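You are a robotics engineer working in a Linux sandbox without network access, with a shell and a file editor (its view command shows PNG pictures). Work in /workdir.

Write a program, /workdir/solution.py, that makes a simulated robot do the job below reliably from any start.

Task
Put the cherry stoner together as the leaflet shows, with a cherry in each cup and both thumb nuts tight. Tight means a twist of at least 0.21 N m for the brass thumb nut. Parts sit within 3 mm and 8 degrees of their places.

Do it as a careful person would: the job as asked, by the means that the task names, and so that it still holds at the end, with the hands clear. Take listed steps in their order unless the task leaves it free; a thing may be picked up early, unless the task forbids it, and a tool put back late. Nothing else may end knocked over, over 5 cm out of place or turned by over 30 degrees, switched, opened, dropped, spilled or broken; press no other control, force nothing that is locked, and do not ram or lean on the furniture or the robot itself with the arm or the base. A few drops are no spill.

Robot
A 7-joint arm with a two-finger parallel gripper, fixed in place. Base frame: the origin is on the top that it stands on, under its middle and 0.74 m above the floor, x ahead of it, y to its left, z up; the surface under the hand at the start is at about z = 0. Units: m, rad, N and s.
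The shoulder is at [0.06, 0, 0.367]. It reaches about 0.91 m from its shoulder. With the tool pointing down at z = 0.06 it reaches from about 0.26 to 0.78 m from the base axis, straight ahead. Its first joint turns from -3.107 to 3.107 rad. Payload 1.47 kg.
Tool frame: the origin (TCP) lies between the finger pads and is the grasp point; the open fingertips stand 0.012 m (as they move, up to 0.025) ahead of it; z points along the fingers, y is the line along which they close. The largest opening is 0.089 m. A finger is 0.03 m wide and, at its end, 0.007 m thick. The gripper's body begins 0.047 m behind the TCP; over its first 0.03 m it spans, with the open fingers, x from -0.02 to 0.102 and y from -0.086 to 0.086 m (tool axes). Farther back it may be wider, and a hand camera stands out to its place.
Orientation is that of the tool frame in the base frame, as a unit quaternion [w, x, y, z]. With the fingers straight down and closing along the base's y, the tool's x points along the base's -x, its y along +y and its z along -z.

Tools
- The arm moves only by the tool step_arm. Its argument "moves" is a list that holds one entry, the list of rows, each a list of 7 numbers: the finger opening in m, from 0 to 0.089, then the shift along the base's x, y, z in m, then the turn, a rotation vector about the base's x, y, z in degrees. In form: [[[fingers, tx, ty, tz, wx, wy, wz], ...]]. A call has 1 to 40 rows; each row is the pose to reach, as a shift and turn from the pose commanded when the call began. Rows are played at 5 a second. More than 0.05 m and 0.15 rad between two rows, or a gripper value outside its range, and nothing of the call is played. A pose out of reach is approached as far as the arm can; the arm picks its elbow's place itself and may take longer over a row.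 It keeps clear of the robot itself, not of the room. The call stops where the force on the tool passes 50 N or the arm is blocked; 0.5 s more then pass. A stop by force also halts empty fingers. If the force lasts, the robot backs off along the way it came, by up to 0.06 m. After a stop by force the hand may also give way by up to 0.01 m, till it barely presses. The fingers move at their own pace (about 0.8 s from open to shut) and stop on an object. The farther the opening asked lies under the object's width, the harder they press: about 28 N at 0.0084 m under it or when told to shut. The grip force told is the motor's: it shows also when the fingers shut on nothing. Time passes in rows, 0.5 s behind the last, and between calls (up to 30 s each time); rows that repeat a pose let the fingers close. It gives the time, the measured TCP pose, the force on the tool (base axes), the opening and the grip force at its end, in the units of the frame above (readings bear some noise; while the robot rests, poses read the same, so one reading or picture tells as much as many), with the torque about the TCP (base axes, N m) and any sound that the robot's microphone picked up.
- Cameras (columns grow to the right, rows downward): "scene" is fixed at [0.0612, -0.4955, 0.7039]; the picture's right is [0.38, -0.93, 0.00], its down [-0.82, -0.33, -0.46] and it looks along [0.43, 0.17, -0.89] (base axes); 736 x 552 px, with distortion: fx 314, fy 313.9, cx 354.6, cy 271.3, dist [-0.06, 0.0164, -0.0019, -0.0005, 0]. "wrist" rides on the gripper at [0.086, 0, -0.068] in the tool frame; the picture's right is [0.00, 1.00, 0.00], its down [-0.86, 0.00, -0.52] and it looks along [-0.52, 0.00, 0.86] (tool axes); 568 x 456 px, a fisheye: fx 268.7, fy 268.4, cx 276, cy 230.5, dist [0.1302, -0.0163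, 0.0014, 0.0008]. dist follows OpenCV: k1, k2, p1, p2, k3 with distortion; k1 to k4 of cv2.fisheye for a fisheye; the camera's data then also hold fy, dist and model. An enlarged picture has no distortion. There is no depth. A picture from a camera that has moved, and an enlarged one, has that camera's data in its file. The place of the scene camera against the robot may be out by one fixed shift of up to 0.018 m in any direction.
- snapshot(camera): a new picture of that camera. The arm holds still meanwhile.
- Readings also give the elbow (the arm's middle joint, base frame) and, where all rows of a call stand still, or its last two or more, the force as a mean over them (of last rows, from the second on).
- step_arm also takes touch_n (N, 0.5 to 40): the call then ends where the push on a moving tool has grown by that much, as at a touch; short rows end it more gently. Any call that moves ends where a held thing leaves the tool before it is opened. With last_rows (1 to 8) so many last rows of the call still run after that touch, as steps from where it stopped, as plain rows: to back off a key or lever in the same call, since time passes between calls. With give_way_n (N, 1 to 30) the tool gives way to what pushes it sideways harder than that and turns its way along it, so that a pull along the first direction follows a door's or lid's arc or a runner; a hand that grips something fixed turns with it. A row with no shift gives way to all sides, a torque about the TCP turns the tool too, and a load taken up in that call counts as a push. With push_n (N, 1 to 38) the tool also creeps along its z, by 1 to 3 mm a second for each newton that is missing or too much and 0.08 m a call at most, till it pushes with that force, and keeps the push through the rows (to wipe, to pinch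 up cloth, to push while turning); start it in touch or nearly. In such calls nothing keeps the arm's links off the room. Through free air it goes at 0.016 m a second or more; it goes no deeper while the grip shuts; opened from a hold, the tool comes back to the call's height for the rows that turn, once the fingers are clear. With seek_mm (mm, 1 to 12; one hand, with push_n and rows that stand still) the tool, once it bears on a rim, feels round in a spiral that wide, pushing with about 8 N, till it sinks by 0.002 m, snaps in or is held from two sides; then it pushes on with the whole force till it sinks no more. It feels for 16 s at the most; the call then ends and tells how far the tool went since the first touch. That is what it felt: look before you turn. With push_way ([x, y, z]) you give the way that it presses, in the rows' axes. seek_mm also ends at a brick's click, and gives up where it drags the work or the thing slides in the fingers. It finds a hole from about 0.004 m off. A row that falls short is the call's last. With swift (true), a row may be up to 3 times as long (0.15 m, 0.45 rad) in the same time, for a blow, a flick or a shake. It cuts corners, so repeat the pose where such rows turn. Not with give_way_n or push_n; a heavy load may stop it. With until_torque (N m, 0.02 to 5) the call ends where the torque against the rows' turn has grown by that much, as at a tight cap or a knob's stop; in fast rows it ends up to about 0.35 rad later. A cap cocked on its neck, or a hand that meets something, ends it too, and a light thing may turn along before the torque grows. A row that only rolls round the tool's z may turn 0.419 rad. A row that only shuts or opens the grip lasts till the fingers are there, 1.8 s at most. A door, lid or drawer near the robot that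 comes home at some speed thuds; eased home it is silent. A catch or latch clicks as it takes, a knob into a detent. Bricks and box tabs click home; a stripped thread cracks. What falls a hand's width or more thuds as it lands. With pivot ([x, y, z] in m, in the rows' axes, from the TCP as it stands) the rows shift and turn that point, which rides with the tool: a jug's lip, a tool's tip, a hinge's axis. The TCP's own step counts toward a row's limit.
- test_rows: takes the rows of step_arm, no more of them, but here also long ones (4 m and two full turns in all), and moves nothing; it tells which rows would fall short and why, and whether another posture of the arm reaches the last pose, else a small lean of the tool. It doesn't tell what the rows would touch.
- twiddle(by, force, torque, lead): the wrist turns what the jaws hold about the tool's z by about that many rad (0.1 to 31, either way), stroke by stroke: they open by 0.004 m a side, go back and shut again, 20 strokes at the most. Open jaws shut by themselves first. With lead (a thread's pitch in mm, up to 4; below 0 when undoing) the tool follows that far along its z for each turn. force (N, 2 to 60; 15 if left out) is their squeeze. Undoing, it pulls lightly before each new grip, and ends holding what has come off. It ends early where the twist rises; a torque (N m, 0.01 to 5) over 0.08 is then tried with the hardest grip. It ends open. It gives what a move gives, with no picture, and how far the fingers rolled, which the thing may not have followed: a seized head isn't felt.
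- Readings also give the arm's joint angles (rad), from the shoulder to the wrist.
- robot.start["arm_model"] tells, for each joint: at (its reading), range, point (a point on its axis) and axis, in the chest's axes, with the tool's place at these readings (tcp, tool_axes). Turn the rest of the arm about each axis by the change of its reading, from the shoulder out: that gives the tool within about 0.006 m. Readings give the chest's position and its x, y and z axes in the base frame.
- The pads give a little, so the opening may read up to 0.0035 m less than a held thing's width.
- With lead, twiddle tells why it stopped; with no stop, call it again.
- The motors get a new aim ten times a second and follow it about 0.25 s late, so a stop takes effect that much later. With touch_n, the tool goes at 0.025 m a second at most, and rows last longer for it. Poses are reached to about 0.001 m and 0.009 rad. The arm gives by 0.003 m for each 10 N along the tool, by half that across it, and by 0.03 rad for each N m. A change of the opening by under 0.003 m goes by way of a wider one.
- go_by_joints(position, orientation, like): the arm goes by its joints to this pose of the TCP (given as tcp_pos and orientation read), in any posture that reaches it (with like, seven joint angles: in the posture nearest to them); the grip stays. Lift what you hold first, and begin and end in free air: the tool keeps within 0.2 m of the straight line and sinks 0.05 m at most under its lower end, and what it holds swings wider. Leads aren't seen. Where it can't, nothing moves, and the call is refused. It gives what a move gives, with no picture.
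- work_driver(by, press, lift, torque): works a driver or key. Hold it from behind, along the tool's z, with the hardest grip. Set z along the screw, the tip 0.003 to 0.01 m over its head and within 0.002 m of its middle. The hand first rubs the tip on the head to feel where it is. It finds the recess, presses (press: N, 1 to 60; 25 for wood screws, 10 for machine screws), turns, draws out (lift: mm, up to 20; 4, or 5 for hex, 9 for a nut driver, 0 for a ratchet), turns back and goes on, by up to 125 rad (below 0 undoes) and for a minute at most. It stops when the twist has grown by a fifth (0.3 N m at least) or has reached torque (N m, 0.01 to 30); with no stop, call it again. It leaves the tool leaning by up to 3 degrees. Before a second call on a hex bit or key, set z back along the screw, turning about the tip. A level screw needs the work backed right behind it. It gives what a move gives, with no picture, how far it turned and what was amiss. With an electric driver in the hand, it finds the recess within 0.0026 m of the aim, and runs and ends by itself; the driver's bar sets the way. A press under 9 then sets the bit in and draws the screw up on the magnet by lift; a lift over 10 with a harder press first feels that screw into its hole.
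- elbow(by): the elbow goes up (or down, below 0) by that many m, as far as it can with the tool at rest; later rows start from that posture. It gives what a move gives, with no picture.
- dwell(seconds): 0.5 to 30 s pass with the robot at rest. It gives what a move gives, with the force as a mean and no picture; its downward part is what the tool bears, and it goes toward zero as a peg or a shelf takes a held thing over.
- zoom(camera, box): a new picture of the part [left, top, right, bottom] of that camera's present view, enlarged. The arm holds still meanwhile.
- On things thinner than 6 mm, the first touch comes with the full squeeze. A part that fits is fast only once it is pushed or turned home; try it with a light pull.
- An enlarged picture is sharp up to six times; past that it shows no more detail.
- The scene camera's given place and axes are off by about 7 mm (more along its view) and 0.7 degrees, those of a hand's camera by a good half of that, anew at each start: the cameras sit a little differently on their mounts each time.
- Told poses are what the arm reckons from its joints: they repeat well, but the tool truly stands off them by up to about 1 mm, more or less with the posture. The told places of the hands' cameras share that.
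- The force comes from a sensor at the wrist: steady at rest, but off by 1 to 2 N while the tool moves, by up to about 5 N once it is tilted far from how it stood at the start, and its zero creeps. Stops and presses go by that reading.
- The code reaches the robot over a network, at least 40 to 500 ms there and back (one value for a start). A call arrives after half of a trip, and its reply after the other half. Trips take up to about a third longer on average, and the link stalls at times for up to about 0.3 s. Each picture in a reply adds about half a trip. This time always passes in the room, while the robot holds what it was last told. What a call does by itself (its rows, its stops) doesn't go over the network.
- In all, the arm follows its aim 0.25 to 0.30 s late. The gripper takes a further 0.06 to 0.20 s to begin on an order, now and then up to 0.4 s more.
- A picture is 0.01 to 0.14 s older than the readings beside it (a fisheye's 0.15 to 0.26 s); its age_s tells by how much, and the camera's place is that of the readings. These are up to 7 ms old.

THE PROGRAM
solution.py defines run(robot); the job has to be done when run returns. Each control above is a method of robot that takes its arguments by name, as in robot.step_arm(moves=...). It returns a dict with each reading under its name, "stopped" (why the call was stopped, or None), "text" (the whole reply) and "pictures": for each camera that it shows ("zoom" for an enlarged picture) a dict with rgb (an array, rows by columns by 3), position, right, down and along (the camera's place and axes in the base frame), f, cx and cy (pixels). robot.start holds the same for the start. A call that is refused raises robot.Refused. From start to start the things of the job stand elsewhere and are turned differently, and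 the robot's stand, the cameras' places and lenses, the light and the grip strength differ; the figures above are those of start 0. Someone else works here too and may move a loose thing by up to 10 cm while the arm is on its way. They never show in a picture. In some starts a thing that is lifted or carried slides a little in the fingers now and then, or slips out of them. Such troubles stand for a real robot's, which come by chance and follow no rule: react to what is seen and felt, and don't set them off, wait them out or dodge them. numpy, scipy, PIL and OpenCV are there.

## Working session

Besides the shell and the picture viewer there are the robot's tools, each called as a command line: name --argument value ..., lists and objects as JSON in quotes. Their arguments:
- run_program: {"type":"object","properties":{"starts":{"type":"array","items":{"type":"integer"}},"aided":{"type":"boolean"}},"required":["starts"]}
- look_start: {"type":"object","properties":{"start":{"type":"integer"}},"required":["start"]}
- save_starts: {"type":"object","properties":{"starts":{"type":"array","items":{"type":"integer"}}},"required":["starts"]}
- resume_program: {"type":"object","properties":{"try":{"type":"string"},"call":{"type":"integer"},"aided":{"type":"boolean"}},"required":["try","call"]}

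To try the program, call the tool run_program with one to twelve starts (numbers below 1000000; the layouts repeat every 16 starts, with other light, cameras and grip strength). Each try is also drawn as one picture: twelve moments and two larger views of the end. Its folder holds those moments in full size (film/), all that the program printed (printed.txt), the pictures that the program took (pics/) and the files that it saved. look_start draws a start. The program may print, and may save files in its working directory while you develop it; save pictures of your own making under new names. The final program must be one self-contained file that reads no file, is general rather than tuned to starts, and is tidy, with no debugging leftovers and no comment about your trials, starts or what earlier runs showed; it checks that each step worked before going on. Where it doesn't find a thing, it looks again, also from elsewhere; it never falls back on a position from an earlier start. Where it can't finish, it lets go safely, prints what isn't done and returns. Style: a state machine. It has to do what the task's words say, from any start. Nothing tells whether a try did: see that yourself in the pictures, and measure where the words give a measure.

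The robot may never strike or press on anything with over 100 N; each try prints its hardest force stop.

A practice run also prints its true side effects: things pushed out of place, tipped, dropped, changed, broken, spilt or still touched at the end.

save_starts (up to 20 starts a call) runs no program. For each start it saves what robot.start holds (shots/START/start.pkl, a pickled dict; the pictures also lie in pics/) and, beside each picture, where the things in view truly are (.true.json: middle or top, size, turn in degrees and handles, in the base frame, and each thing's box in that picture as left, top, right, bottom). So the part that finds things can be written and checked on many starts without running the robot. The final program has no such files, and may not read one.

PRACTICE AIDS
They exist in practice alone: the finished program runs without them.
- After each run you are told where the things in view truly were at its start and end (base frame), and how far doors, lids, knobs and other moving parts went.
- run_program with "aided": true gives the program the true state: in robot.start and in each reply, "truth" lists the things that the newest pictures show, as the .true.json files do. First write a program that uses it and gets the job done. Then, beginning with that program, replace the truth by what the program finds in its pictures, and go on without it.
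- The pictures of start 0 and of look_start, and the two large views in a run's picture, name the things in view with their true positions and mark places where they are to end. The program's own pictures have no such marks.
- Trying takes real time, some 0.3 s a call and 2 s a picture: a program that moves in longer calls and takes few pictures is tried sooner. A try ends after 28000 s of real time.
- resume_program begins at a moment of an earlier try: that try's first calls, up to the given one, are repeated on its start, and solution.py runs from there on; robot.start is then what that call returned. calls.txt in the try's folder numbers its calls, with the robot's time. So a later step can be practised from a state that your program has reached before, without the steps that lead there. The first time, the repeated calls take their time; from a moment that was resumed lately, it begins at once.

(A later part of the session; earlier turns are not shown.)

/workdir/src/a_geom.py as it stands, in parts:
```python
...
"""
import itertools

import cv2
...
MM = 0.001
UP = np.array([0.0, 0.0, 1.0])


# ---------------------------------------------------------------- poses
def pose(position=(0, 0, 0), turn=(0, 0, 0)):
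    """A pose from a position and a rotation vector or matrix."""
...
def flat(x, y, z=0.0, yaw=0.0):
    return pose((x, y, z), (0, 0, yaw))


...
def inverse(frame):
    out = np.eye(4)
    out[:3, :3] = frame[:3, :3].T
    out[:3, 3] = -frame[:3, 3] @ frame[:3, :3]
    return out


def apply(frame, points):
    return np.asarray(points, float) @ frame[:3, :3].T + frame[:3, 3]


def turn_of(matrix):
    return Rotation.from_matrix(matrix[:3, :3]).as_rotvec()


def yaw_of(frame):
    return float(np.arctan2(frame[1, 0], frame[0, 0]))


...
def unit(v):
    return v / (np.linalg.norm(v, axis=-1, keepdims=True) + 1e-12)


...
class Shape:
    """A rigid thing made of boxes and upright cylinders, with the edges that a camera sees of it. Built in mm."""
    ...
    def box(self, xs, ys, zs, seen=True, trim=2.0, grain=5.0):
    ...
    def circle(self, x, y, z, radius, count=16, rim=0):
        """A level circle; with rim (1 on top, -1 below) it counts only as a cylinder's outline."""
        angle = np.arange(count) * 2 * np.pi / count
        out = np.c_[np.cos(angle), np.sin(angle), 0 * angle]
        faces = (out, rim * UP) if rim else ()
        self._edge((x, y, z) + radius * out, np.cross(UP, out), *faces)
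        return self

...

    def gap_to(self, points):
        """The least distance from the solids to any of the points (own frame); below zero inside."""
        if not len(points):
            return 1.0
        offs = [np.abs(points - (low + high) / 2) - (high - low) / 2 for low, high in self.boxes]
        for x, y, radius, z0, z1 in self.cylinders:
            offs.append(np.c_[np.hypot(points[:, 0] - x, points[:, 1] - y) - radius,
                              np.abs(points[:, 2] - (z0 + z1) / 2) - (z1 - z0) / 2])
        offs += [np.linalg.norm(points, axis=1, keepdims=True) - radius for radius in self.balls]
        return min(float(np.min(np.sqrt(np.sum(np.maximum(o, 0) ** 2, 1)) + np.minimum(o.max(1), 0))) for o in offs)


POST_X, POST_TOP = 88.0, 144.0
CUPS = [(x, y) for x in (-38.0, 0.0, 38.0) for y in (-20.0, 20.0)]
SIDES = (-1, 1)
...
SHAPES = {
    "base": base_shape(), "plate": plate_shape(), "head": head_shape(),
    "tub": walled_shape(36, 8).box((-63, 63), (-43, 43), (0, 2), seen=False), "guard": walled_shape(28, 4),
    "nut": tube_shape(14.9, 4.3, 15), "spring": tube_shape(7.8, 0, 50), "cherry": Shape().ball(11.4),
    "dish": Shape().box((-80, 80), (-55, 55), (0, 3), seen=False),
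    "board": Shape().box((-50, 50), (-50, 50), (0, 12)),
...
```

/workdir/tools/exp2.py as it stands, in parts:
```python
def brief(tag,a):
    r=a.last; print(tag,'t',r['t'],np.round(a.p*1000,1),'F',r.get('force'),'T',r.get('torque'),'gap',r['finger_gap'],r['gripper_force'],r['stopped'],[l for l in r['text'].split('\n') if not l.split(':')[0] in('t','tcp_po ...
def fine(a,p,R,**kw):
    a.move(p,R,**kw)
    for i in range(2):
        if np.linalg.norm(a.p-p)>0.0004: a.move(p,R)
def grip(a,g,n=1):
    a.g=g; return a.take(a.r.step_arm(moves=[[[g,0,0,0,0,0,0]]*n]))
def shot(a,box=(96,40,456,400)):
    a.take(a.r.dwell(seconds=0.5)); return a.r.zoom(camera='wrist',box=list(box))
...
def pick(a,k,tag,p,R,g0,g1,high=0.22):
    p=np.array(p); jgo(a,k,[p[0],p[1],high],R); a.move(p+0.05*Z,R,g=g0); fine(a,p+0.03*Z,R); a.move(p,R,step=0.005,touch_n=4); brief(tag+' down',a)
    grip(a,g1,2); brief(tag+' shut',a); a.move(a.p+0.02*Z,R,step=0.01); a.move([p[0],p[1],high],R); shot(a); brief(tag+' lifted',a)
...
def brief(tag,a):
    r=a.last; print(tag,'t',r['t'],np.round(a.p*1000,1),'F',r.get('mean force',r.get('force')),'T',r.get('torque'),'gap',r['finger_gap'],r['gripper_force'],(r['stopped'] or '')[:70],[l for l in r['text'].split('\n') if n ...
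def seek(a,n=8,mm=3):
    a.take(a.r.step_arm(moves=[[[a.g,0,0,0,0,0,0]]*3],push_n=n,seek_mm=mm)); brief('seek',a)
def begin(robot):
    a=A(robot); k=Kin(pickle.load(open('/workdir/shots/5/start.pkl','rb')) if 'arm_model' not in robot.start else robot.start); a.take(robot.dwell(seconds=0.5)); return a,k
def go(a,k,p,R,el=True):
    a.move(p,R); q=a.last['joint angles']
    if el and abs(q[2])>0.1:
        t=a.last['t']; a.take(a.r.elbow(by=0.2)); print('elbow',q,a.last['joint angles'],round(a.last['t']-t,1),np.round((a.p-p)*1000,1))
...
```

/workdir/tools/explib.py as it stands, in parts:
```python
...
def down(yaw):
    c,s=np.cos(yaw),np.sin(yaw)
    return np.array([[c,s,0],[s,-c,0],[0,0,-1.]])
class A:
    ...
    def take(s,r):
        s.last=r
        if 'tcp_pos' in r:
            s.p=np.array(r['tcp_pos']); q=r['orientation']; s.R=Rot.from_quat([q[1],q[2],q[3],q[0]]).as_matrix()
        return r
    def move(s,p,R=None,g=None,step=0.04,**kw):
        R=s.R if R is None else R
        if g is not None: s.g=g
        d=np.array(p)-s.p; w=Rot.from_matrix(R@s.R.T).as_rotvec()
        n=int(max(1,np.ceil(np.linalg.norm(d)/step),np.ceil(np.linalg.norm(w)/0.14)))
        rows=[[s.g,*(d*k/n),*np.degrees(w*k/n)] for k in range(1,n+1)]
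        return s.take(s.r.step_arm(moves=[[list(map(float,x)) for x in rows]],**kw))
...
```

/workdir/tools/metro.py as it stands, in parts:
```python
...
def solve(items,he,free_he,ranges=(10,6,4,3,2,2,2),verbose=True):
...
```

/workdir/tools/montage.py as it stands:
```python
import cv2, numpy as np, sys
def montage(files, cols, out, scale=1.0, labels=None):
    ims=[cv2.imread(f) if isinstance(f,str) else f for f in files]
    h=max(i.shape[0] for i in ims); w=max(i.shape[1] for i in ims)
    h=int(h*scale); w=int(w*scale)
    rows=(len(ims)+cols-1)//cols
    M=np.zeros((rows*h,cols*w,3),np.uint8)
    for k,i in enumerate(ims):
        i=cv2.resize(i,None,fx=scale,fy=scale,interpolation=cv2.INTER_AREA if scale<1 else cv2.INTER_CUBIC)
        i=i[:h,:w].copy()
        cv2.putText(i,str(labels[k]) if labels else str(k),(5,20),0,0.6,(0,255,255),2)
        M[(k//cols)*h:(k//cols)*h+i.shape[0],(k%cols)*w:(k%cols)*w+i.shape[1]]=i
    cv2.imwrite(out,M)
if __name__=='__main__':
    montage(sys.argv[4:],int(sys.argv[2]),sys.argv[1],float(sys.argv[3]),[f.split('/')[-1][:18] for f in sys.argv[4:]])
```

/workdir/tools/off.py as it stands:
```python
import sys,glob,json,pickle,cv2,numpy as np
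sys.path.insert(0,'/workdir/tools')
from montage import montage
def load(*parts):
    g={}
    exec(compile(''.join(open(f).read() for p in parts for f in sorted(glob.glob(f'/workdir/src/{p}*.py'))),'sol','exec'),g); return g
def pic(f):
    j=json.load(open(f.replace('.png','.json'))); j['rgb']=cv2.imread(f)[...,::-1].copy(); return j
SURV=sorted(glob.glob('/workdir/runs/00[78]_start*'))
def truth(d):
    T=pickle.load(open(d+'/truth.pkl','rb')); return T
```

View /workdir/viz/a.png

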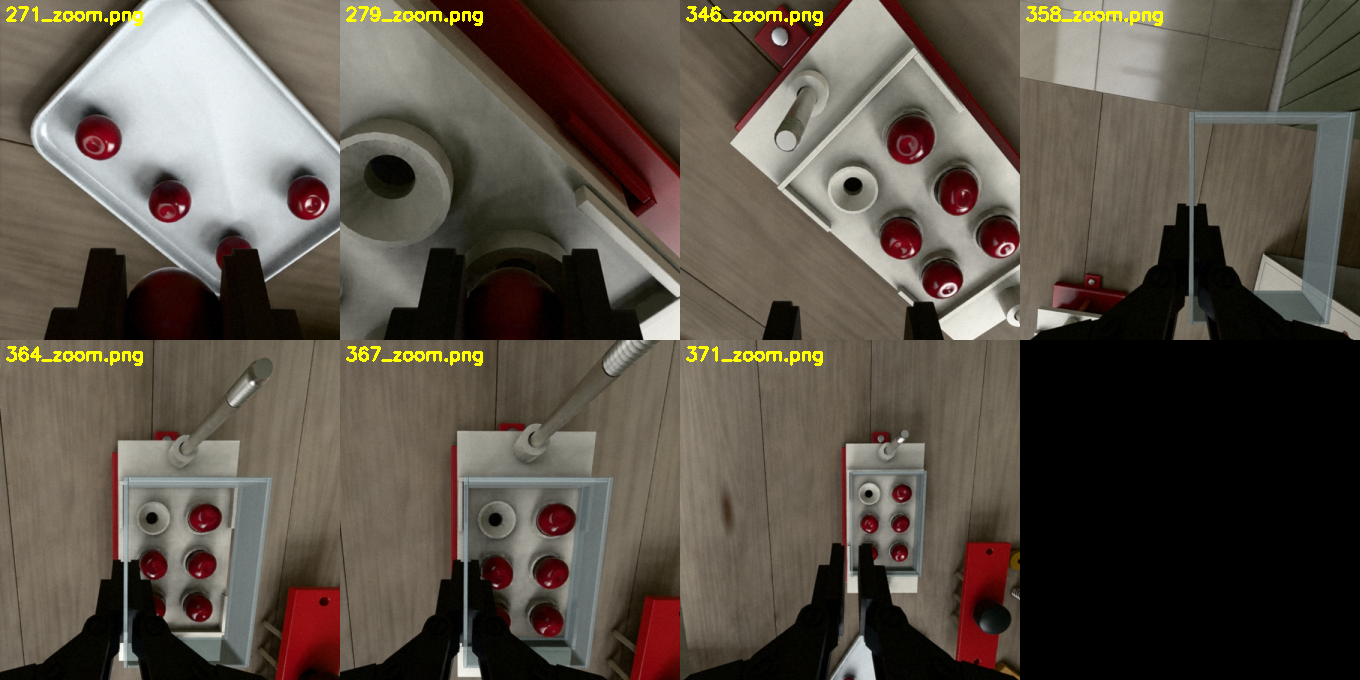

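```bash
cd /workdir
cat tools/explib.py tools/exp2.py > solution.py && cat >> solution.py <<'E'
def run(robot):
    a,k=begin(robot)
    for c,z,yaw,s in(((0.315,-0.457),0.055,1.57,1),((0.082,-0.497),0.067,-1.57,-1)):
        R=down(yaw); p=np.r_[c,z]; a.g=0.04
        go(a,k,np.r_[c,0.24],R,False); fine(a,p+0.035*Z,R); a.move(p,R,step=0.005,touch_n=3); brief('down',a)
        grip(a,0.011,3); brief('shut',a); a.move(np.r_[c,0.24],R); shot(a,(196,120,356,280))
        R=down(1.57 if s>0 else -1.57); p=B+[0.088*s,0,0.125]
        go(a,k,np.r_[p[:2],0.24],R,False); fine(a,p+0.08*Z,R); shot(a,(196,120,356,280)); a.move(p-0.002*Z,R,step=0.005,touch_n=2); brief('in',a); shot(a,(196,120,356,280))
        grip(a,0.03,2); a.move(np.r_[p[:2],0.24],R)
    R=down(0); pick(a,k,'head',[0.31,-0.375,0.056],R,0.075,0.0,high=0.24)
    p=B+[0,0,0.1395]; go(a,k,np.r_[p[:2],0.24],R); fine(a,p+0.03*Z,R); shot(a); a.move(p-0.003*Z,R,step=0.003,touch_n=4); brief('in',a)
    if a.p[2]>p[2]+0.01: seek(a,6)
    shot(a); grip(a,0.075,2); a.move(np.r_[a.p[:2],0.24],R,step=0.02); shot(a)
    R=down(1.57); pick(a,k,'nut',[0.373,-0.445,0.0275],R,0.045,0.0,high=0.24); shot(a,(196,140,356,300))
    p=B+[0.088,0,0.1715]; go(a,k,np.r_[p[:2],0.24],R); fine(a,p+0.006*Z,R); shot(a,(196,140,356,300))
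    a.move(p-0.012*Z,R,step=0.002,touch_n=3); brief('in',a); shot(a,(196,140,356,300))
E
```

```text
(no output)
```

resume_program --try "016_start5" --call 322

```text
start 5: the program ran to its end; ended at 526 s after 90 calls; force stops 0; side effects: cs nut0 is still touched; picture: runs/017_start5/film.png
truly, at the start (base frame, m): white stone tub middle [0.72, -0.179, 0.018], turned 52.0 degrees; white cup plate middle [0.549, -0.381, 0.012], turned 180.0 degrees; ripe cherry middle [0.209, -0.274, 0.014], turned 150.0 degrees; ripe cherry middle [0.165, -0.249, 0.014], turned -143.0 degrees; ripe cherry middle [0.122, -0.224, 0.014], turned -76.0 degrees; ripe cherry middle [0.238, -0.231, 0.014], turned -9.0 degrees; ripe cherry middle [0.194, -0.203, 0.014], turned 58.0 degrees; ripe cherry middle [0.148, -0.177, 0.014], turned 125.0 degrees; clear splash guard middle [0.752, -0.394, 0.014], turned -170.0 degrees; red punch head middle [0.31, -0.375, 0.038], turned 180.0 degrees; coil spring middle [0.315, -0.457, 0.025], turned 160.0 degrees; coil spring middle [0.082, -0.497, 0.037], turned 4.0 degrees; brass thumb nut middle [0.373, -0.445, 0.008], turned -29.0 degrees; brass thumb nut middle [0.009, -0.437, 0.008], turned -81.0 degrees; shallow cherry dish middle [0.179, -0.227, 0.006], turned 149.0 degrees; stoner leaflet middle [0.44, -0.579, 0.133], turned 180.0 degrees
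truly, at the end (base frame, m): white stone tub middle [0.441, -0.224, 0.028], turned 0.0 degrees; white cup plate middle [0.44, -0.226, 0.058], turned -180.0 degrees; ripe cherry middle [0.403, -0.245, 0.062], turned 178.0 degrees; ripe cherry middle [0.403, -0.205, 0.062], turned -114.0 degrees; ripe cherry middle [0.44, -0.246, 0.063], turned -43.0 degrees; ripe cherry middle [0.44, -0.207, 0.062], turned 21.0 degrees; ripe cherry middle [0.479, -0.246, 0.063], turned 91.0 degrees; ripe cherry middle [0.148, -0.177, 0.014], turned 125.0 degrees; clear splash guard middle [0.44, -0.225, 0.066], turned -180.0 degrees; red punch head middle [0.441, -0.225, 0.121], turned -180.0 degrees; coil spring middle [0.528, -0.225, 0.095], turned 159.0 degrees; coil spring middle [0.352, -0.224, 0.095], turned 10.0 degrees; brass thumb nut middle [0.528, -0.225, 0.143], turned -20.0 degrees; brass thumb nut middle [0.009, -0.437, 0.008], turned -81.0 degrees; stoner leaflet middle [0.44, -0.579, 0.133], turned 180.0 degrees; shallow cherry dish middle [0.179, -0.227, 0.006], turned 149.0 degrees
down t 408.2 [ 314.8 -456.9   54.7] F [-0.2, -0.6, -0.3] T [0.1, -0.04, 0.0] gap 0.04 0.0  []
shut t 410.5 [ 314.9 -456.9   55. ] F [-0.18, -0.51, -0.18] T [0.09, -0.04, -0.01] gap 0.0149 9.0  []
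in t 425.4 [ 528.2 -224.6  125. ] F [0.4, -0.7, 0.0] T [0.11, 0.02, -0.01] gap 0.0149 9.3 stopped in row 17: the force on the tool changed by as much as was ask []
down t 441.0 [  82.  -496.7   67.3] F [-0.1, -0.8, 0.0] T [0.12, -0.01, 0.0] gap 0.0404 0.0  []
shut t 442.9 [  81.7 -496.4   67.2] F [-0.03, -0.65, -0.23] T [0.12, 0.0, 0.0] gap 0.0156 13.9  []
in t 458.5 [ 352.  -223.9  125.1] F [0.1, -0.8, 0.5] T [0.11, -0.03, 0.0] gap 0.0156 13.2 stopped in row 17: the force on the tool changed by as much as was ask []
elbow [-0.63, 0.061, -0.356, 2.238, 0.028, 0.852, -1.002] [-0.63, 0.059, -0.356, 2.239, 0.028, 0.852, -0.998] 1.1 [ 0.5 -0.4  0.1]
head down t 473.8 [ 309.4 -374.7   55.9] F [-0.3, -0.9, -0.2] T [0.15, -0.04, 0.0] gap 0.0752 0.0  []
head shut t 475.3 [ 309.2 -374.6   55.9] F [-0.13, -0.79, 0.1] T [0.17, 0.09, -0.02] gap 0.058 23.8  []
head lifted t 479.5 [ 309.8 -375.7  239.8] F [-0.13, -0.88, -2.6] T [0.15, -0.01, -0.01] gap 0.058 24.0  []
elbow [-0.389, 0.026, -0.145, 2.278, 0.003, 0.84, -0.536] [-0.389, 0.024, -0.145, 2.279, 0.003, 0.84, -0.538] 1.0 [ 0.2 -0.8  0.3]
in t 490.0 [ 439.8 -224.1  148.2] F [-0.3, -0.9, -2.9] T [0.14, -0.01, 0.0] gap 0.058 24.0 stopped in row 10: the force on the tool changed by as much as was ask []
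elbow [-0.771, 0.337, -0.206, 1.876, 0.084, 0.932, -2.587] [-0.77, 0.335, -0.208, 1.878, 0.082, 0.93, -2.583] 1.1 [-0.7  0.   0.2]
nut down t 507.7 [ 373.5 -445.6   27.5] F [-0.4, -0.8, -0.6] T [0.13, -0.06, 0.0] gap 0.0444 0.0  []
nut shut t 509.3 [ 373.3 -445.3   27.8] F [-0.48, -0.91, 0.17] T [0.16, -0.04, -0.01] gap 0.03 24.0  []
nut lifted t 513.5 [ 373.9 -445.7  239.9] F [-0.35, -1.06, -0.78] T [0.18, -0.04, -0.01] gap 0.03 23.4  []
in t 524.9 [ 528.2 -224.6  162.9] F [-0.1, -1.8, 0.3] T [0.14, -0.05, -0.02] gap 0.0296 23.0 stopped in row 9: the force on the tool changed by as much as was aske []
```

```bash
cd /workdir && python3 tools/montage.py viz/a.png 5 0.5 $(ls runs/017_start5/pics/*zoom.png | tail -14); tail -1 runs/017_start5/calls.txt
```

```text
412 526.3 s zoom
```

View /workdir/viz/a.png

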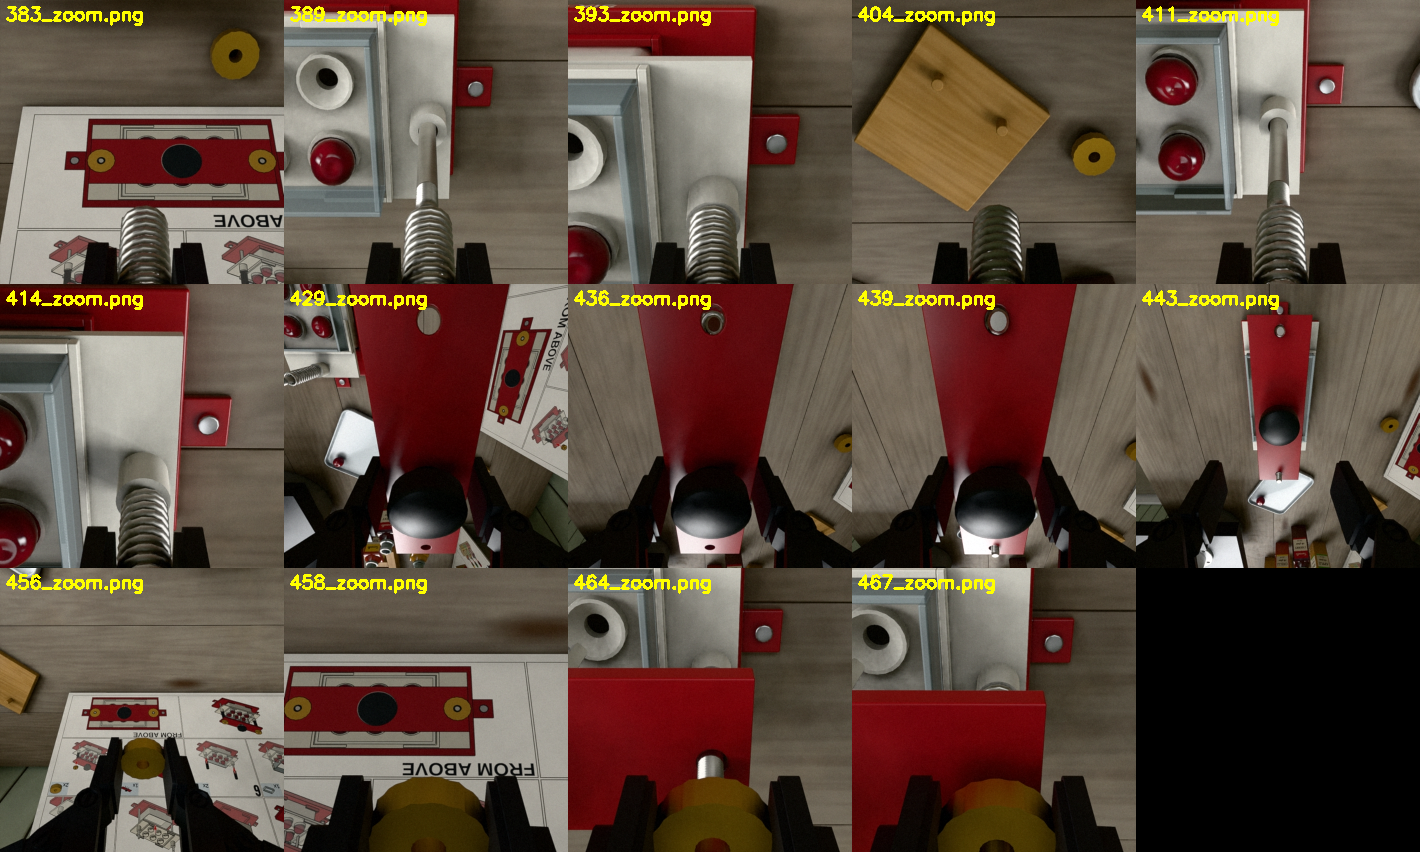

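```bash
cd /workdir
cat tools/explib.py tools/exp2.py > solution.py && cat >> solution.py <<'E'
def run(robot):
    a,k=begin(robot); a.g=0.0
    for i in range(4):
        a.take(robot.twiddle(by=25,force=20,torque=0.3,lead=1.25)); brief('tw',a); print(a.last['text'][-600:] if i==0 else '', a.last['joint angles'])
        T=[t for t in robot.snapshot(camera='wrist')['truth'] if 'nut' in t['name'] or 'head' in t['name']]; print([(t['centre'],t['yaw'],t['tilt']) for t in T])
        shot(a,(176,120,376,320))
        if 'tight' in a.last['text'] or 'rose' in a.last['text']: break
E
```

```text
(no output)
```

resume_program --try "017_start5" --call 412 --aided true

```text
start 5: the program ran to its end; ended at 696 s after 17 calls; force stops 0; side effects: none; picture: runs/018_start5/film.png
truly, at the start (base frame, m): white stone tub middle [0.72, -0.179, 0.018], turned 52.0 degrees; white cup plate middle [0.549, -0.381, 0.012], turned 180.0 degrees; ripe cherry middle [0.209, -0.274, 0.014], turned 150.0 degrees; ripe cherry middle [0.165, -0.249, 0.014], turned -143.0 degrees; ripe cherry middle [0.122, -0.224, 0.014], turned -76.0 degrees; ripe cherry middle [0.238, -0.231, 0.014], turned -9.0 degrees; ripe cherry middle [0.194, -0.203, 0.014], turned 58.0 degrees; ripe cherry middle [0.148, -0.177, 0.014], turned 125.0 degrees; clear splash guard middle [0.752, -0.394, 0.014], turned -170.0 degrees; red punch head middle [0.31, -0.375, 0.038], turned 180.0 degrees; coil spring middle [0.315, -0.457, 0.025], turned 160.0 degrees; coil spring middle [0.082, -0.497, 0.037], turned 4.0 degrees; brass thumb nut middle [0.373, -0.445, 0.008], turned -29.0 degrees; brass thumb nut middle [0.009, -0.437, 0.008], turned -81.0 degrees; shallow cherry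 dish middle [0.179, -0.227, 0.006], turned 149.0 degrees; stoner leaflet middle [0.44, -0.579, 0.133], turned 180.0 degrees
truly, at the end (base frame, m): white stone tub middle [0.441, -0.224, 0.028], turned 0.0 degrees; white cup plate middle [0.44, -0.226, 0.058], turned -180.0 degrees; ripe cherry middle [0.403, -0.245, 0.063], turned 178.0 degrees; ripe cherry middle [0.44, -0.246, 0.063], turned -42.0 degrees; ripe cherry middle [0.479, -0.246, 0.063], turned 91.0 degrees; ripe cherry middle [0.148, -0.177, 0.014], turned 125.0 degrees; clear splash guard middle [0.44, -0.225, 0.066], turned -180.0 degrees; red punch head middle [0.441, -0.225, 0.122], turned -180.0 degrees; coil spring middle [0.352, -0.225, 0.096], turned 4.0 degrees; brass thumb nut middle [0.528, -0.225, 0.135], turned -77.0 degrees; brass thumb nut middle [0.009, -0.437, 0.008], turned -81.0 degrees; stoner leaflet middle [0.44, -0.579, 0.133], turned 180.0 degrees; shallow cherry dish middle [0.179, -0.227, 0.006], turned 149.0 degrees
tw t 593.1 [ 528.3 -224.6  156.3] F [-0.35, -0.85, -0.38] T [0.16, -0.04, 0.0] gap 0.0448 0.1  ['fingers rolled: 21.118', 'strokes: 7']
t: 593.1
tcp_pos: [0.5283, -0.2246, 0.1563]
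orientation: [0.005, 0.342, 0.94, 0.008]
force: [-0.3, -0.9, -0.5]
mean force: [-0.35, -0.85, -0.38]
torque: [0.16, -0.04, 0.0]
finger_gap: 0.0448
gripper_force: 0.1
joint angles: [0.305, 0.567, -0.813, 2.014, 0.597, 0.801, 2.978]
elbow: [0.251, 0.0199, 0.595]
chest position: [-0.0003, -0.0001, 0.367]
chest axes: [[1.0, 0.0, 0.0], [0.0, 1.0, 0.0], [0.0, 0.0, 1.0]]
fingers rolled: 21.118
strokes: 7 [0.305, 0.567, -0.813, 2.014, 0.597, 0.801, 2.978]
[([0.441, -0.225, 0.121], 180.0, 0), ([0.528, -0.225, 0.139], -156.0, 0), ([0.009, -0.437, 0.008], -81.0, 0)]
tw t 655.2 [ 527.7 -224.7  153.9] F [-0.5, -0.78, -0.39] T [0.15, -0.07, 0.0] gap 0.0452 0.1  ['fingers rolled: 15.708', 'strokes: 6']
 [0.298, 0.569, -0.801, 2.016, 0.583, 0.792, 3.005]
[([0.441, -0.225, 0.121], 180.0, 0), ([0.528, -0.225, 0.136], 32.0, 0), ([0.009, -0.437, 0.008], -81.0, 0)]
tw t 680.0 [ 528.1 -224.9  153.4] F [-0.48, -1.01, -0.19] T [0.17, -0.09, 0.0] gap 0.044 0.0 the twist at the wrist rose to the torque asked for ['fingers rolled: 1.484', 'strokes: 3']
 [0.084, 0.48, -0.562, 2.032, 0.396, 0.73, 1.843]
[([0.441, -0.225, 0.122], 180.0, 0), ([0.528, -0.225, 0.135], -72.0, 0), ([0.009, -0.437, 0.008], -81.0, 0)]
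tw t 693.8 [ 527.8 -224.9  152.9] F [-0.49, -0.86, -0.42] T [0.15, -0.03, 0.0] gap 0.044 0.1 the twist at the wrist rose to the torque asked for ['fingers rolled: 0.017', 'strokes: 2']
 [0.098, 0.483, -0.578, 2.032, 0.408, 0.73, 1.922]
[([0.441, -0.225, 0.122], -180.0, 0), ([0.528, -0.225, 0.135], -77.0, 0), ([0.009, -0.437, 0.008], -81.0, 0)]
```

```bash
cd /workdir
time python3 tools/m2.py 2>&1 | tail -14 | cut -c1-330
```

```text
[-0.14  3.35  1.06  2.55 -3.54 -3.72] 29.33612477260056 6480
[-0.09  3.19  0.76  1.92 -3.7  -3.71] 29.23789807117739 6480
[-0.09  3.21  0.61  1.91 -3.74 -3.66] 29.22238080787078 6480
med 1.073160935322431 4775 he [-0.09  3.21  0.61  1.91 -3.74 -3.66]
{'x': 438.13, 'y': -224.69, 'yaw': 0.85, 'z0': 0.0, 'L': 104.46, 'W': 56.92, 'H': 10.0, 'tl': 130.0, 'tw': 11.0, 'th': 4.0, 'px': 90.0, 'pr': 4.0, 'tr': 4.0, 'ph': 144.0, 'cr': 3.0, 'rx0': 65.5, 'rx1': 68.0, 'ry0': 45.5, 'ry1': 48.0, 'rx2': 33.0, 'rh': 16.0}
{'x': 548.44, 'y': -381.35, 'yaw': 0.83, 'L': 100.0, 'W': 48.0, 'H': 4.0, 'px': 90.0, 'br': 9.0, 'bh': 24.0, 'hr': 4.5, 'rx0': 65.5, 'rx1': 68.0, 'ry0': 45.5, 'ry1': 48.0, 'rx2': 33.0, 'rh': 10.0, 'cx': 36.0, 'cy': 19.0, 'ch': 12.0, 'cr': 13.0, 'cz': 5.0, 'chr': 5.0}
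{'x': 308.5, 'y': -374.58, 'yaw': 0.83, 'L': 100.0, 'W': 29.0, 'z0': 38.0, 'H': 45.0, 'px': 90.0, 'hr': 4.5, 'kr': 20.0}
med 0.3078885405730569 4643 he [-0.49  3.57 -4.67  1.09 -1.79 -3.45]
{'x': 438.3, 'y': -224.92, 'yaw': 0.97, 'z0': 0.0, 'L': 106.19, 'W': 58.06, 'H': 8.78, 'tl': 129.17, 'tw': 11.92, 'th': 2.83, 'px': 89.64, 'pr': 3.96, 'tr': 4.13, 'ph': 144.2, 'cr': 3.06, 'rx0': 66.3, 'rx1': 69.28, 'ry0': 46.0, 'ry1': 48.7, 'rx2': 31.21, 'rh': 16.69}
{'x': 547.63, 'y': -381.13, 'yaw': 0.48, 'L': 102.18, 'W': 50.06, 'H': 6.02, 'px': 89.83, 'br': 9.23, 'bh': 24.48, 'hr': 4.64, 'rx0': 66.39, 'rx1': 69.33, 'ry0': 45.93, 'ry1': 48.98, 'rx2': 30.64, 'rh': 11.94, 'cx': 38.79, 'cy': 20.41, 'ch': 12.6, 'cr': 13.78, 'cz': 5.39, 'chr': 5.04}
{'x': 308.46, 'y': -374.83, 'yaw': 0.98, 'L': 101.99, 'W': 29.51, 'z0': 36.37, 'H': 43.72, 'px': 89.85, 'hr': 4.86, 'kr': 20.69}
med 0.45762845533378826 478 he [-0.49  3.57 -4.67  1.09 -1.79 -3.45]
{'x': 720.1, 'y': -178.52, 'yaw': 916.78, 'L': 63.89, 'W': 43.75, 'H': 36.07, 't': 0.73, 'L0': 64.05, 'W0': 44.76}
{'x': 371.79, 'y': -444.9, 'yaw': 0.0, 'r': 15.34, 'H': 14.76, 'hr': 4.4}
real	0m17.550s
user	0m23.401s
sys	0m0.871s
```

```bash
cd /workdir && cat > /tmp/t.py <<'E'
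import sys; sys.path.insert(0,'/workdir/tools')
from off import *
g=load('a'); globals().update(g)
for n in range(0,16,3):
    s=pickle.load(open(f'/workdir/shots/{n}/start.pkl','rb')); w=s['pictures']['wrist']; m=s['arm_model']
    T=pose(np.array(m['tcp'])+s['chest position'],np.array(m['tool_axes']).T); C=pose(w['position'],np.array([w['right'],w['down'],w['along']]).T)
    M=inverse(T)@C; print(n,M[:3,3].round(4),turn_of(M).round(4),np.round(np.array(m['tcp'])+s['chest position']-s['tcp_pos'],4))
print({k:v for k,v in w.items() if k!='rgb'})
E
python3 /tmp/t.py; cat runs/008_start20/printed.txt | head -3; cat runs/008_start20/calls.txt | head -5
```

```text
0 [ 0.0855  0.0005 -0.0675] [-0.4252 -0.4259  1.5273] [0.0001 0.0001 0.0001]
3 [ 0.085   0.0003 -0.0677] [-0.4269 -0.425   1.5287] [-0.0003  0.0001  0.0001]
6 [ 0.0872 -0.0018 -0.0679] [-0.4261 -0.425   1.528 ] [0.0001 0.0002 0.    ]
9 [ 0.087   0.0016 -0.0678] [-0.4265 -0.4255  1.5304] [0.0001 0.     0.0002]
12 [ 0.0864 -0.0019 -0.0678] [-0.4266 -0.4242  1.5283] [-0.0003 -0.0001 -0.0002]
15 [ 0.0853 -0.0002 -0.0676] [-0.4263 -0.427   1.5278] [ 0.     -0.0003  0.0003]
{'position': array([ 0.0483, -0.4075,  0.4173]), 'right': array([ 6.e-04,  1.e+00, -4.e-04]), 'down': array([ 8.548e-01, -3.000e-04,  5.191e-01]), 'along': array([ 5.191e-01, -6.000e-04, -8.548e-01]), 'f': 268.7, 'cx': 276.0, 'cy': 230.5, 'fy': 268.4, 'dist': array([ 0.1302, -0.0163,  0.0014,  0.0008]), 'model': 'fisheye', 'age_s': 0.183}
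1 3.7 s go_by_joints
2 4.8 s dwell
3 4.9 s zoom
4 6.4 s step_arm
5 7.5 s dwell
```

```bash
cd /workdir && python3 - <<'E'
s=open('src/a_geom.py').read()
s=s.replace("import itertools\n","import functools\nimport itertools\n")
old=s[s.index("    def gap_to(self, points):"):s.index("POST_X, POST_TOP")]
new='''    def gap_to(self, points, most=0.02):
        """The least distance, up to most, from the solids to any of the points (own frame); below zero inside."""
        points = points[np.all((points > self.bounds[0] - most) & (points < self.bounds[1] + most), 1)]
        if not len(points):
            return most
        offs = [np.linalg.norm(points, axis=1, keepdims=True) - radius for radius in self.balls]
        if self.boxes:
            low, high = np.transpose(self.boxes, (1, 0, 2))
            offs.append(np.abs(points[:, None] - (low + high) / 2) - (high - low) / 2)
        for x, y, radius, z0, z1 in self.cylinders:
            offs.append(np.c_[np.hypot(points[:, 0] - x, points[:, 1] - y) - radius,
                              np.abs(points[:, 2] - (z0 + z1) / 2) - (z1 - z0) / 2])
        gaps = [np.sqrt(np.sum(np.maximum(o, 0) ** 2, -1)) + np.minimum(o.max(-1), 0) for o in offs]
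        return min(most, *(float(gap.min()) for gap in gaps))

    @functools.cached_property
    def bounds(self):
        return np.array([self.cloud.min(0), self.cloud.max(0)])


'''
s=s.replace(old,new)
s+='''

def tip_ahead(opening):
    """How far the fingertips stand ahead of the TCP."""
    return float(np.interp(opening / MM, (5, 16, 30, 45, 67, 89), (24.7, 25.1, 24.7, 23.1, 19.3, 12))) * MM


@functools.lru_cache(None)
def _hand(opening_mm):
    half, tip = opening_mm / 2, tip_ahead(opening_mm * MM) / MM
    elbow_y, elbow_z = (np.interp(opening_mm, (0, 45, 89), column) for column in ((53, 73, 87), (-45, -54, -72)))
    boxes = [((-31, 31), (-53, 53), (-90, -47)), ((-38, 38), (-53, 53), (-160, -90)),
             ((-45, 45), (-45, 45), (-260, -160)), ((74, 112), (-14, 14), (-101, -66)),
             ((37, 85), (-8, 8), (-130, -88)), ((-58, -34), (-17, 17), (-124, -84))]
    for side in SIDES:
        boxes += [((-15.5, 15.5), (side * half, side * (half + 7)), (tip - 42, tip)),
                  ((-8, 8), (side * half, side * (half + 14)), (tip - 42, tip - 9)),
                  ((-15, 15), (side * (half - 1), side * (half + 17)), (tip - 58, tip - 40))]
        ys, zs = np.linspace(half + 17, elbow_y, 4), np.linspace(tip - 42, elbow_z + 6, 4)
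        boxes += [((-15, 15), (side * ys[i], side * ys[i + 1]), (elbow_z - 25, zs[i])) for i in range(3)]
    shape = Shape()
    for spans in boxes:
        shape.box(*spans, seen=False, grain=1000)
    shape.cloud = np.array([corner for box in shape.boxes for corner in itertools.product(*box.T)])
    return shape


def hand_shape(opening):
    """The hand as boxes in the tool frame; its cloud holds their corners."""
    return _hand(int(round(opening / MM)))


class Thing:
    """A shape of some kind at a pose."""

    def __init__(self, kind, frame):
        self.kind, self.frame, self.shape = kind, frame, SHAPES[kind]

    @property
    def position(self):
        return self.frame[:3, 3]

    @property
    def cloud(self):
        return apply(self.frame, self.shape.cloud)

    def hides(self, eye, points, margin):
        back = inverse(self.frame)
        return self.shape.hides(apply(back, eye), apply(back, points), margin)
'''
open('src/a_geom.py','w').write(s)
E
cat > src/b_view.py <<'E'


# ---------------------------------------------------------------- pictures and edge fitting

def camera_pose(picture):
    return pose(picture["position"], np.transpose([picture["right"], picture["down"], picture["along"]]))


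def sample(image, pixels):
    """The image's values at an array of (column, row) pairs; zero outside."""
    spots = np.asarray(pixels, np.float32).reshape(-1, 2)
    grid = np.concatenate([spots, np.zeros((-len(spots) % 1024, 2), np.float32)]).reshape(-1, 1024, 2)
    values = cv2.remap(image, grid, None, cv2.INTER_LINEAR).reshape(-1, *image.shape[2:])
    return values[:len(spots)].reshape(np.shape(pixels)[:-1] + image.shape[2:])


class Camera:
    """The hand camera: its told mount, its lens, and the errors that the calibration finds."""

    ERROR_SPREAD = np.array([4, 4, 5, 8, 8, 8, 4, 4]) * MM

    def __init__(self, start):
        model = start["arm_model"]
        tool = pose(np.add(model["tcp"], start["chest position"]), np.transpose(model["tool_axes"]))
        self.lens = start["pictures"]["wrist"]
        self.mount = inverse(tool) @ camera_pose(self.lens)
        self.error = np.zeros(8)            # shift and turn on the mount, then the wrist's lean two ways
        self.table_colour = np.zeros(3)

    def fisheye(self, points):
        """Pixels in the full picture of points in the camera's frame."""
        radius = np.hypot(points[:, 0], points[:, 1]) + 1e-12
        angle = np.arctan2(radius, points[:, 2])
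        bent = angle * (1 + sum(k * angle ** (2 * i + 2) for i, k in enumerate(self.lens["dist"])))
        return (bent / radius)[:, None] * points[:, :2] * self.lens["f"] + (self.lens["cx"], self.lens["cy"])


class View:
    """One enlarged picture of the hand camera."""

    def __init__(self, picture, camera, opening):
        self.camera, self.told, self.hand = camera, camera_pose(picture), hand_shape(opening)
        self.tool = self.told @ inverse(camera.mount)
        self.f, self.middle = picture["f"], np.array([picture["cx"], picture["cy"]])
        self.rgb = picture["rgb"]  #D
        self.image = np.log(cv2.GaussianBlur(np.float32(picture["rgb"]), (0, 0), 0.9) + 8)
        self.size = np.array(self.image.shape[1::-1])
        outward = unit((self.tool[:3, 3] - SHOULDER) * (1, 1, 0))
        self.lean_axes = np.array([outward, np.cross(UP, outward)])
        self._fields = {}
        self.refresh()

    def refresh(self):
        """Applies the camera's known errors to the told pose."""
        error, tcp = self.camera.error, self.tool[:3, 3]
        self.frame = pose(tcp, error[6:] @ self.lean_axes) @ pose(-tcp) @ self.told @ pose(error[:3], error[3:6])
        self.eye = self.frame[:3, 3]

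    def project(self, points):
        local = (points - self.eye) @ self.frame[:3, :3]
        return local[..., :2] / np.maximum(local[..., 2:], 1e-4) * self.f + self.middle

    def on_level(self, pixels, z):
        """Where the rays through the pixels reach the height z."""
        rays = np.c_[(np.atleast_2d(pixels) - self.middle) / self.f, np.ones(len(np.atleast_2d(pixels)))]
        rays = rays @ self.frame[:3, :3].T
        return self.eye + rays * ((z - self.eye[2]) / np.minimum(rays[:, 2], -1e-3))[:, None]

    def shows(self, points, others=(), border=3):
        """Which points lie in the picture and are hidden neither by the hand nor by the other things."""
        pixels, back = self.project(points), inverse(self.tool)
        shown = np.all((pixels > border) & (pixels < self.size - 1 - border), 1)
        shown[shown] = ~self.hand.hides(apply(back, self.eye) + (-40 * MM, 0, 25 * MM) * np.array(0), apply(back, points[shown]), MM,
                                        skip=apply(back, self.eye))
        for other in others:
            shown[shown] = ~other.hides(self.eye, points[shown], 0.5 * MM)
        return shown

    def outline(self, thing, others=()):
        """The thing's visible edge samples (own frame), with their unit normals in the picture."""
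        points, tangents = thing.shape.outline(apply(inverse(thing.frame), self.eye))
        shown = self.shows(apply(thing.frame, points), others)
        points, tangents = points[shown], tangents[shown]
        along = unit(self.project(apply(thing.frame, points + 1e-4 * tangents)) - self.project(apply(thing.frame, points)))
        return points, along[:, ::-1] * (-1, 1)

    def edge_field(self, blur):
        """Edge strength, saturated, as the cosine and sine of twice the edge's direction."""
        if blur not in self._fields:
            dx, dy = (cv2.Sobel(self.image, cv2.CV_32F, *order, scale=1 / 8) for order in ((1, 0), (0, 1)))
            field = np.dstack([np.sum(dx * dx - dy * dy, 2), np.sum(2 * dx * dy, 2)])
            field /= np.sum(dx * dx + dy * dy, 2, keepdims=True) + 0.06 ** 2
            self._fields[blur] = cv2.GaussianBlur(field, (0, 0), blur)
        return self._fields[blur]

    def nearest_edges(self, pixels, normals, reach):
        """Along each normal, the offset of the likeliest edge within reach pixels, and its weight."""
        steps = np.arange(-reach - 1.5, reach + 1.6, 0.5)
        line = pixels[:, None] + steps[:, None] * normals[:, None]
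        sideways = (normals[:, ::-1] * (1, -1))[:, None]
        profile = sum(sample(self.image, line + k * sideways) for k in (-1.5, 0, 1.5)) / 3
        slope = np.linalg.norm(profile[:, 2:] - profile[:, :-2], axis=2)
        before, peak, after, steps = slope[:, :-2], slope[:, 1:-1], slope[:, 2:], steps[2:-2]
        inside = np.all((line > 0) & (line < self.size - 1), 2)
        usable = (peak >= after) & (peak > before) & inside[:, :-4] & inside[:, 4:]
        merit = np.sqrt(peak) * usable * np.exp(-(steps / reach) ** 2)
        best = np.arange(len(pixels)), merit.argmax(1)
        bend = np.minimum(before[best] - 2 * peak[best] + after[best], -1e-6)
        offset = steps[best[1]] + np.clip(0.25 * (before[best] - after[best]) / bend, -0.25, 0.25)
        return offset, np.clip((peak[best] - 0.015) / 0.06, 0, 1) * usable[best]


def nudged(frame, change, axes=np.eye(3)):
    """The frame shifted and turned about its own origin by six numbers that are given in axes."""
    return pose(frame[:3, 3] + axes @ change[:3], Rotation.from_rotvec(axes @ change[3:]).as_matrix() @ frame[:3, :3])


def search_edges(thing, views, spread, others=(), axes=np.eye(3), rounds=5, count=240):
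    """Moves the thing to where its outline meets most edges, by a random search that narrows round by round."""
    random, spread = np.random.default_rng(0), np.array(spread, float)
    size = np.linalg.norm(thing.shape.bounds[1] - thing.shape.bounds[0]) / 2
    for _ in range(rounds):
        changes = random.normal(size=(count, 6)) * spread
        changes[0] = 0
        turns = Rotation.from_rotvec(changes[:, 3:] @ axes.T).as_matrix() @ thing.frame[:3, :3]
        merit = np.zeros(count)
        for view in views:
            points, normals = view.outline(thing, others)
            if len(points):
                moved = points @ turns.transpose(0, 2, 1) + (thing.position + changes[:, :3] @ axes.T)[:, None]
                scatter = max(spread[:3].max(), spread[3:].max() * size / 2)
                blur = int(np.clip(0.3 * scatter * view.f / np.linalg.norm(view.eye - thing.position), 1, 12))
                doubled = np.c_[normals[:, 0] ** 2 - normals[:, 1] ** 2, 2 * normals[:, 0] * normals[:, 1]]
                merit += np.sum(sample(view.edge_field(blur), view.project(moved)) * doubled, (1, 2))
        thing.frame = nudged(thing.frame, changes[merit.argmax()], axes)
        spread *= 0.6


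def fit_edges(thing, views, spread, others=(), axes=np.eye(3), reaches=(5, 3, 2, 2), calibrate=False):
    """Refines the thing's pose, and if asked the camera's errors, on its edges; returns the share that fits."""
    camera, moved, share = views[0].camera, np.zeros(6), 0.0
    stiffness = 1 / np.maximum(np.r_[spread, camera.ERROR_SPREAD], 1e-6) ** 2
    free = 14 if calibrate else 6
    for reach in reaches:
        rows, offsets, weights = [], [], []
        for view in views:
            points, normals = view.outline(thing, others)
            if not len(points):
                continue
            points = apply(thing.frame, points)
            pixels, turn = view.project(points), view.frame[:3, :3]
            offset, weight = view.nearest_edges(pixels, normals, reach)
            depth = (points - view.eye) @ turn[:, 2]
            pull = np.c_[normals * view.f, -np.sum(normals * (pixels - view.middle), 1)] / depth[:, None] @ turn.T
            rows.append(np.c_[pull @ axes, np.cross(points - thing.position, pull) @ axes, -pull @ turn,
                              -np.cross(points - view.eye, pull) @ turn,
                              -np.cross(points - view.tool[:3, 3], pull) @ view.lean_axes.T])
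            offsets.append(offset)
            weights.append(weight)
        if sum(map(len, rows)) < 8:
            return 0.0
        rows, offsets, weights = np.vstack(rows)[:, :free], np.concatenate(offsets), np.concatenate(weights)
        held, step = np.r_[moved, camera.error][:free], np.zeros(free)
        for width in (reach, reach / 2, reach / 3, reach / 3):
            trust = 0.3 * weights / (1 + ((offsets - rows @ step) / width) ** 2) ** 2
            step = np.linalg.solve(rows.T * trust @ rows + np.diag(stiffness[:free]),
                                   rows.T @ (trust * offsets) - stiffness[:free] * held)
        share = float(np.mean(weights * (np.abs(offsets - rows @ step) < 0.6 * reach)))
        thing.frame, moved = nudged(thing.frame, step[:6], axes), moved + step[:6]
        if calibrate:
            camera.error = camera.error + step[6:]
            for view in views:
                view.refresh()
    return share
E
python3 - <<'E'
s=open('/workdir/src/b_view.py').read()
s=s.replace('''~self.hand.hides(apply(back, self.eye) + (-40 * MM, 0, 25 * MM) * np.array(0), apply(back, points[shown]), MM,
                                        skip=apply(back, self.eye))''','''~self.hand.hides(apply(back, self.eye), apply(back, points[shown]), MM)''')
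s=s.replace("camera_pose(picture), hand_shape(opening)","camera_pose(picture), hand_shape(opening, camera=False)")
open('/workdir/src/b_view.py','w').write(s)
s=open('/workdir/src/a_geom.py').read()
s=s.replace("def _hand(opening_mm):","def _hand(opening_mm, camera):")
s=s.replace('''             ((-45, 45), (-45, 45), (-260, -160)), ((74, 112), (-14, 14), (-101, -66)),
             ((37, 85), (-8, 8), (-130, -88)), ((-58, -34), (-17, 17), (-124, -84))]
''','''             ((-45, 45), (-45, 45), (-260, -160)), ((-58, -34), (-17, 17), (-124, -84))]
    if camera:
        boxes += [((74, 112), (-14, 14), (-101, -66)), ((37, 85), (-8, 8), (-130, -88))]
''')
s=s.replace("def hand_shape(opening):","def hand_shape(opening, camera=True):").replace("_hand(int(round(opening / MM)))","_hand(int(round(opening / MM)), camera)")
s=s.replace("UP = np.array([0.0, 0.0, 1.0])\n","UP = np.array([0.0, 0.0, 1.0])\nSHOULDER = np.array([0.06, 0.0, 0.367])\n")
open('/workdir/src/a_geom.py','w').write(s)
E
cat >> tools/off.py <<'E'
def start_of(n): return pickle.load(open(f'/workdir/shots/{n%16}/start.pkl','rb'))
def overlay(view,things,others=(),sc=1):
    im=cv2.resize(view.rgb[...,::-1],None,fx=sc,fy=sc,interpolation=cv2.INTER_CUBIC).copy()
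    for t in things:
        p,n=view.outline(t,others)
        for u in view.project(p@t.frame[:3,:3].T+t.frame[:3,3]): cv2.circle(im,tuple(np.round(((u+0.5)*sc-0.5)*4).astype(int)),4,(0,255,0),-1,shift=2)
    return im
E
cat > /tmp/t.py <<'E'
import sys; sys.path.insert(0,'/workdir/tools')
from off import *
globals().update(load('a','b'))
F=sorted(glob.glob('/workdir/runs/005_start5/pics/*zoom.png'))
for lean in(1e-3,4):
    cam=Camera(start_of(5)); cam.ERROR_SPREAD=np.array([4,4,5,8,8,8,lean,lean])*MM
    V=[View(pic(f),cam,0.089) for f in F]
    b=Thing('base',flat(0.442,-0.223,0,0.01)); t0=time.time()
    s=fit_edges(b,V[:9],[.01,.01,.002,0,0,.05],reaches=(14,12,8,6,4,3,2,2,1.5),calibrate=True)
    print(round(s,2),(b.position*1000).round(2),round(yaw_of(b.frame),4),(cam.error*1000).round(1),time.time()-t0)
    for v in V: v.refresh()
    T=[]
    for k,x,y,z,yaw,sl in(('plate',.549,-.381,0,0,slice(9,15)),('head',.31,-.375,0,0,slice(15,20)),('spring',.315,-.457,.025,0,slice(20,24)),('nut',.373,-.445,.0075,0,slice(24,27)),('tub',.72,-.179,0,52,slice(30,34)),('guard',.752,-.394,0,10,slice(34,37))):
        t=Thing(k,flat(x+.004,y-.003,z,np.radians(yaw+2))); search_edges(t,V[sl],[.004,.004,0,0,0,.04]); s=fit_edges(t,V[sl],[.003,.003,.001,0,0,.03]); T.append((t,V[sl][0]))
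        e=[]
        for v in V[sl]:
            u=Thing(k,t.frame); fit_edges(u,[v],[.003,.003,.0003,0,0,.03]); e.append(((u.position-(x,y,z))[:2]*1000).round(1).tolist())
        print(k,round(s,2),((t.position-(x,y,z))*1000).round(2),round(np.degrees(yaw_of(t.frame))-yaw,2),e)
montage([overlay(V[3],[b]),overlay(V[6],[b])]+[overlay(v,[t]) for t,v in T],4,'/workdir/viz/a.png',0.7)
E
python3 /tmp/t.py
```

```text
0.68 [ 438.56 -224.8    -0.93] -0.0005 [-0.9  3.   0.7  1.1 -0.  -1.9 -0.   0. ] 0.1648414134979248
plate 0.86 [-1.26 -0.06  0.85] -0.07 [[-1.8, -0.1], [-1.4, -0.1], [-1.3, -0.1], [-1.3, -0.3], [-1.1, 0.1], [-1.1, 0.4]]
head 0.87 [-1.56  0.01 -0.28] -0.03 [[-1.1, 0.1], [-1.3, -0.2], [-1.9, 0.1], [-1.6, -0.1], [-0.9, 0.0]]
spring 0.43 [-1.27  0.01 -0.21] 7.41 [[-1.1, 0.1], [-1.5, 0.2], [-1.2, 0.0], [-1.3, -0.2]]
nut 0.39 [-1.46  0.26  0.63] 1.98 [[-1.1, 0.3], [-1.7, -0.1], [-1.7, 0.5]]
tub 0.73 [-1.38  0.3  -0.47] 0.48 [[-1.4, 0.5], [-1.3, 0.4], [-1.0, -0.1], [-1.5, 0.4]]
guard 0.91 [-0.9   0.12 -0.59] 0.19 [[-0.9, -0.0], [-0.9, -0.0], [-0.8, 0.2]]
0.68 [ 438.47 -224.8    -0.9 ] -0.0004 [-0.9  3.1  0.6  1.3 -0.2 -2.  -0.2  0.3] 0.1600797176361084
plate 0.85 [-1.34 -0.06  0.9 ] -0.07 [[-1.9, -0.1], [-1.5, -0.1], [-1.3, -0.1], [-1.4, -0.3], [-1.2, 0.1], [-1.1, 0.4]]
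head 0.87 [-1.63  0.03 -0.25] -0.04 [[-1.2, 0.1], [-1.4, -0.2], [-2.0, 0.2], [-1.7, -0.1], [-1.0, 0.1]]
spring 0.47 [-1.34  0.03 -0.34] 8.07 [[-1.1, 0.1], [-1.5, -0.1], [-1.3, 0.1], [-1.4, -0.2]]
nut 0.41 [-1.51  0.28  0.65] 2.11 [[-1.1, 0.3], [-1.8, -0.1], [-1.7, 0.6]]
tub 0.73 [-1.44  0.29 -0.44] 0.48 [[-1.4, 0.5], [-1.4, 0.4], [-1.1, -0.1], [-1.6, 0.3]]
guard 0.91 [-0.96  0.04 -0.59] 0.17 [[-1.0, -0.1], [-1.0, -0.0], [-0.9, 0.2]]
```

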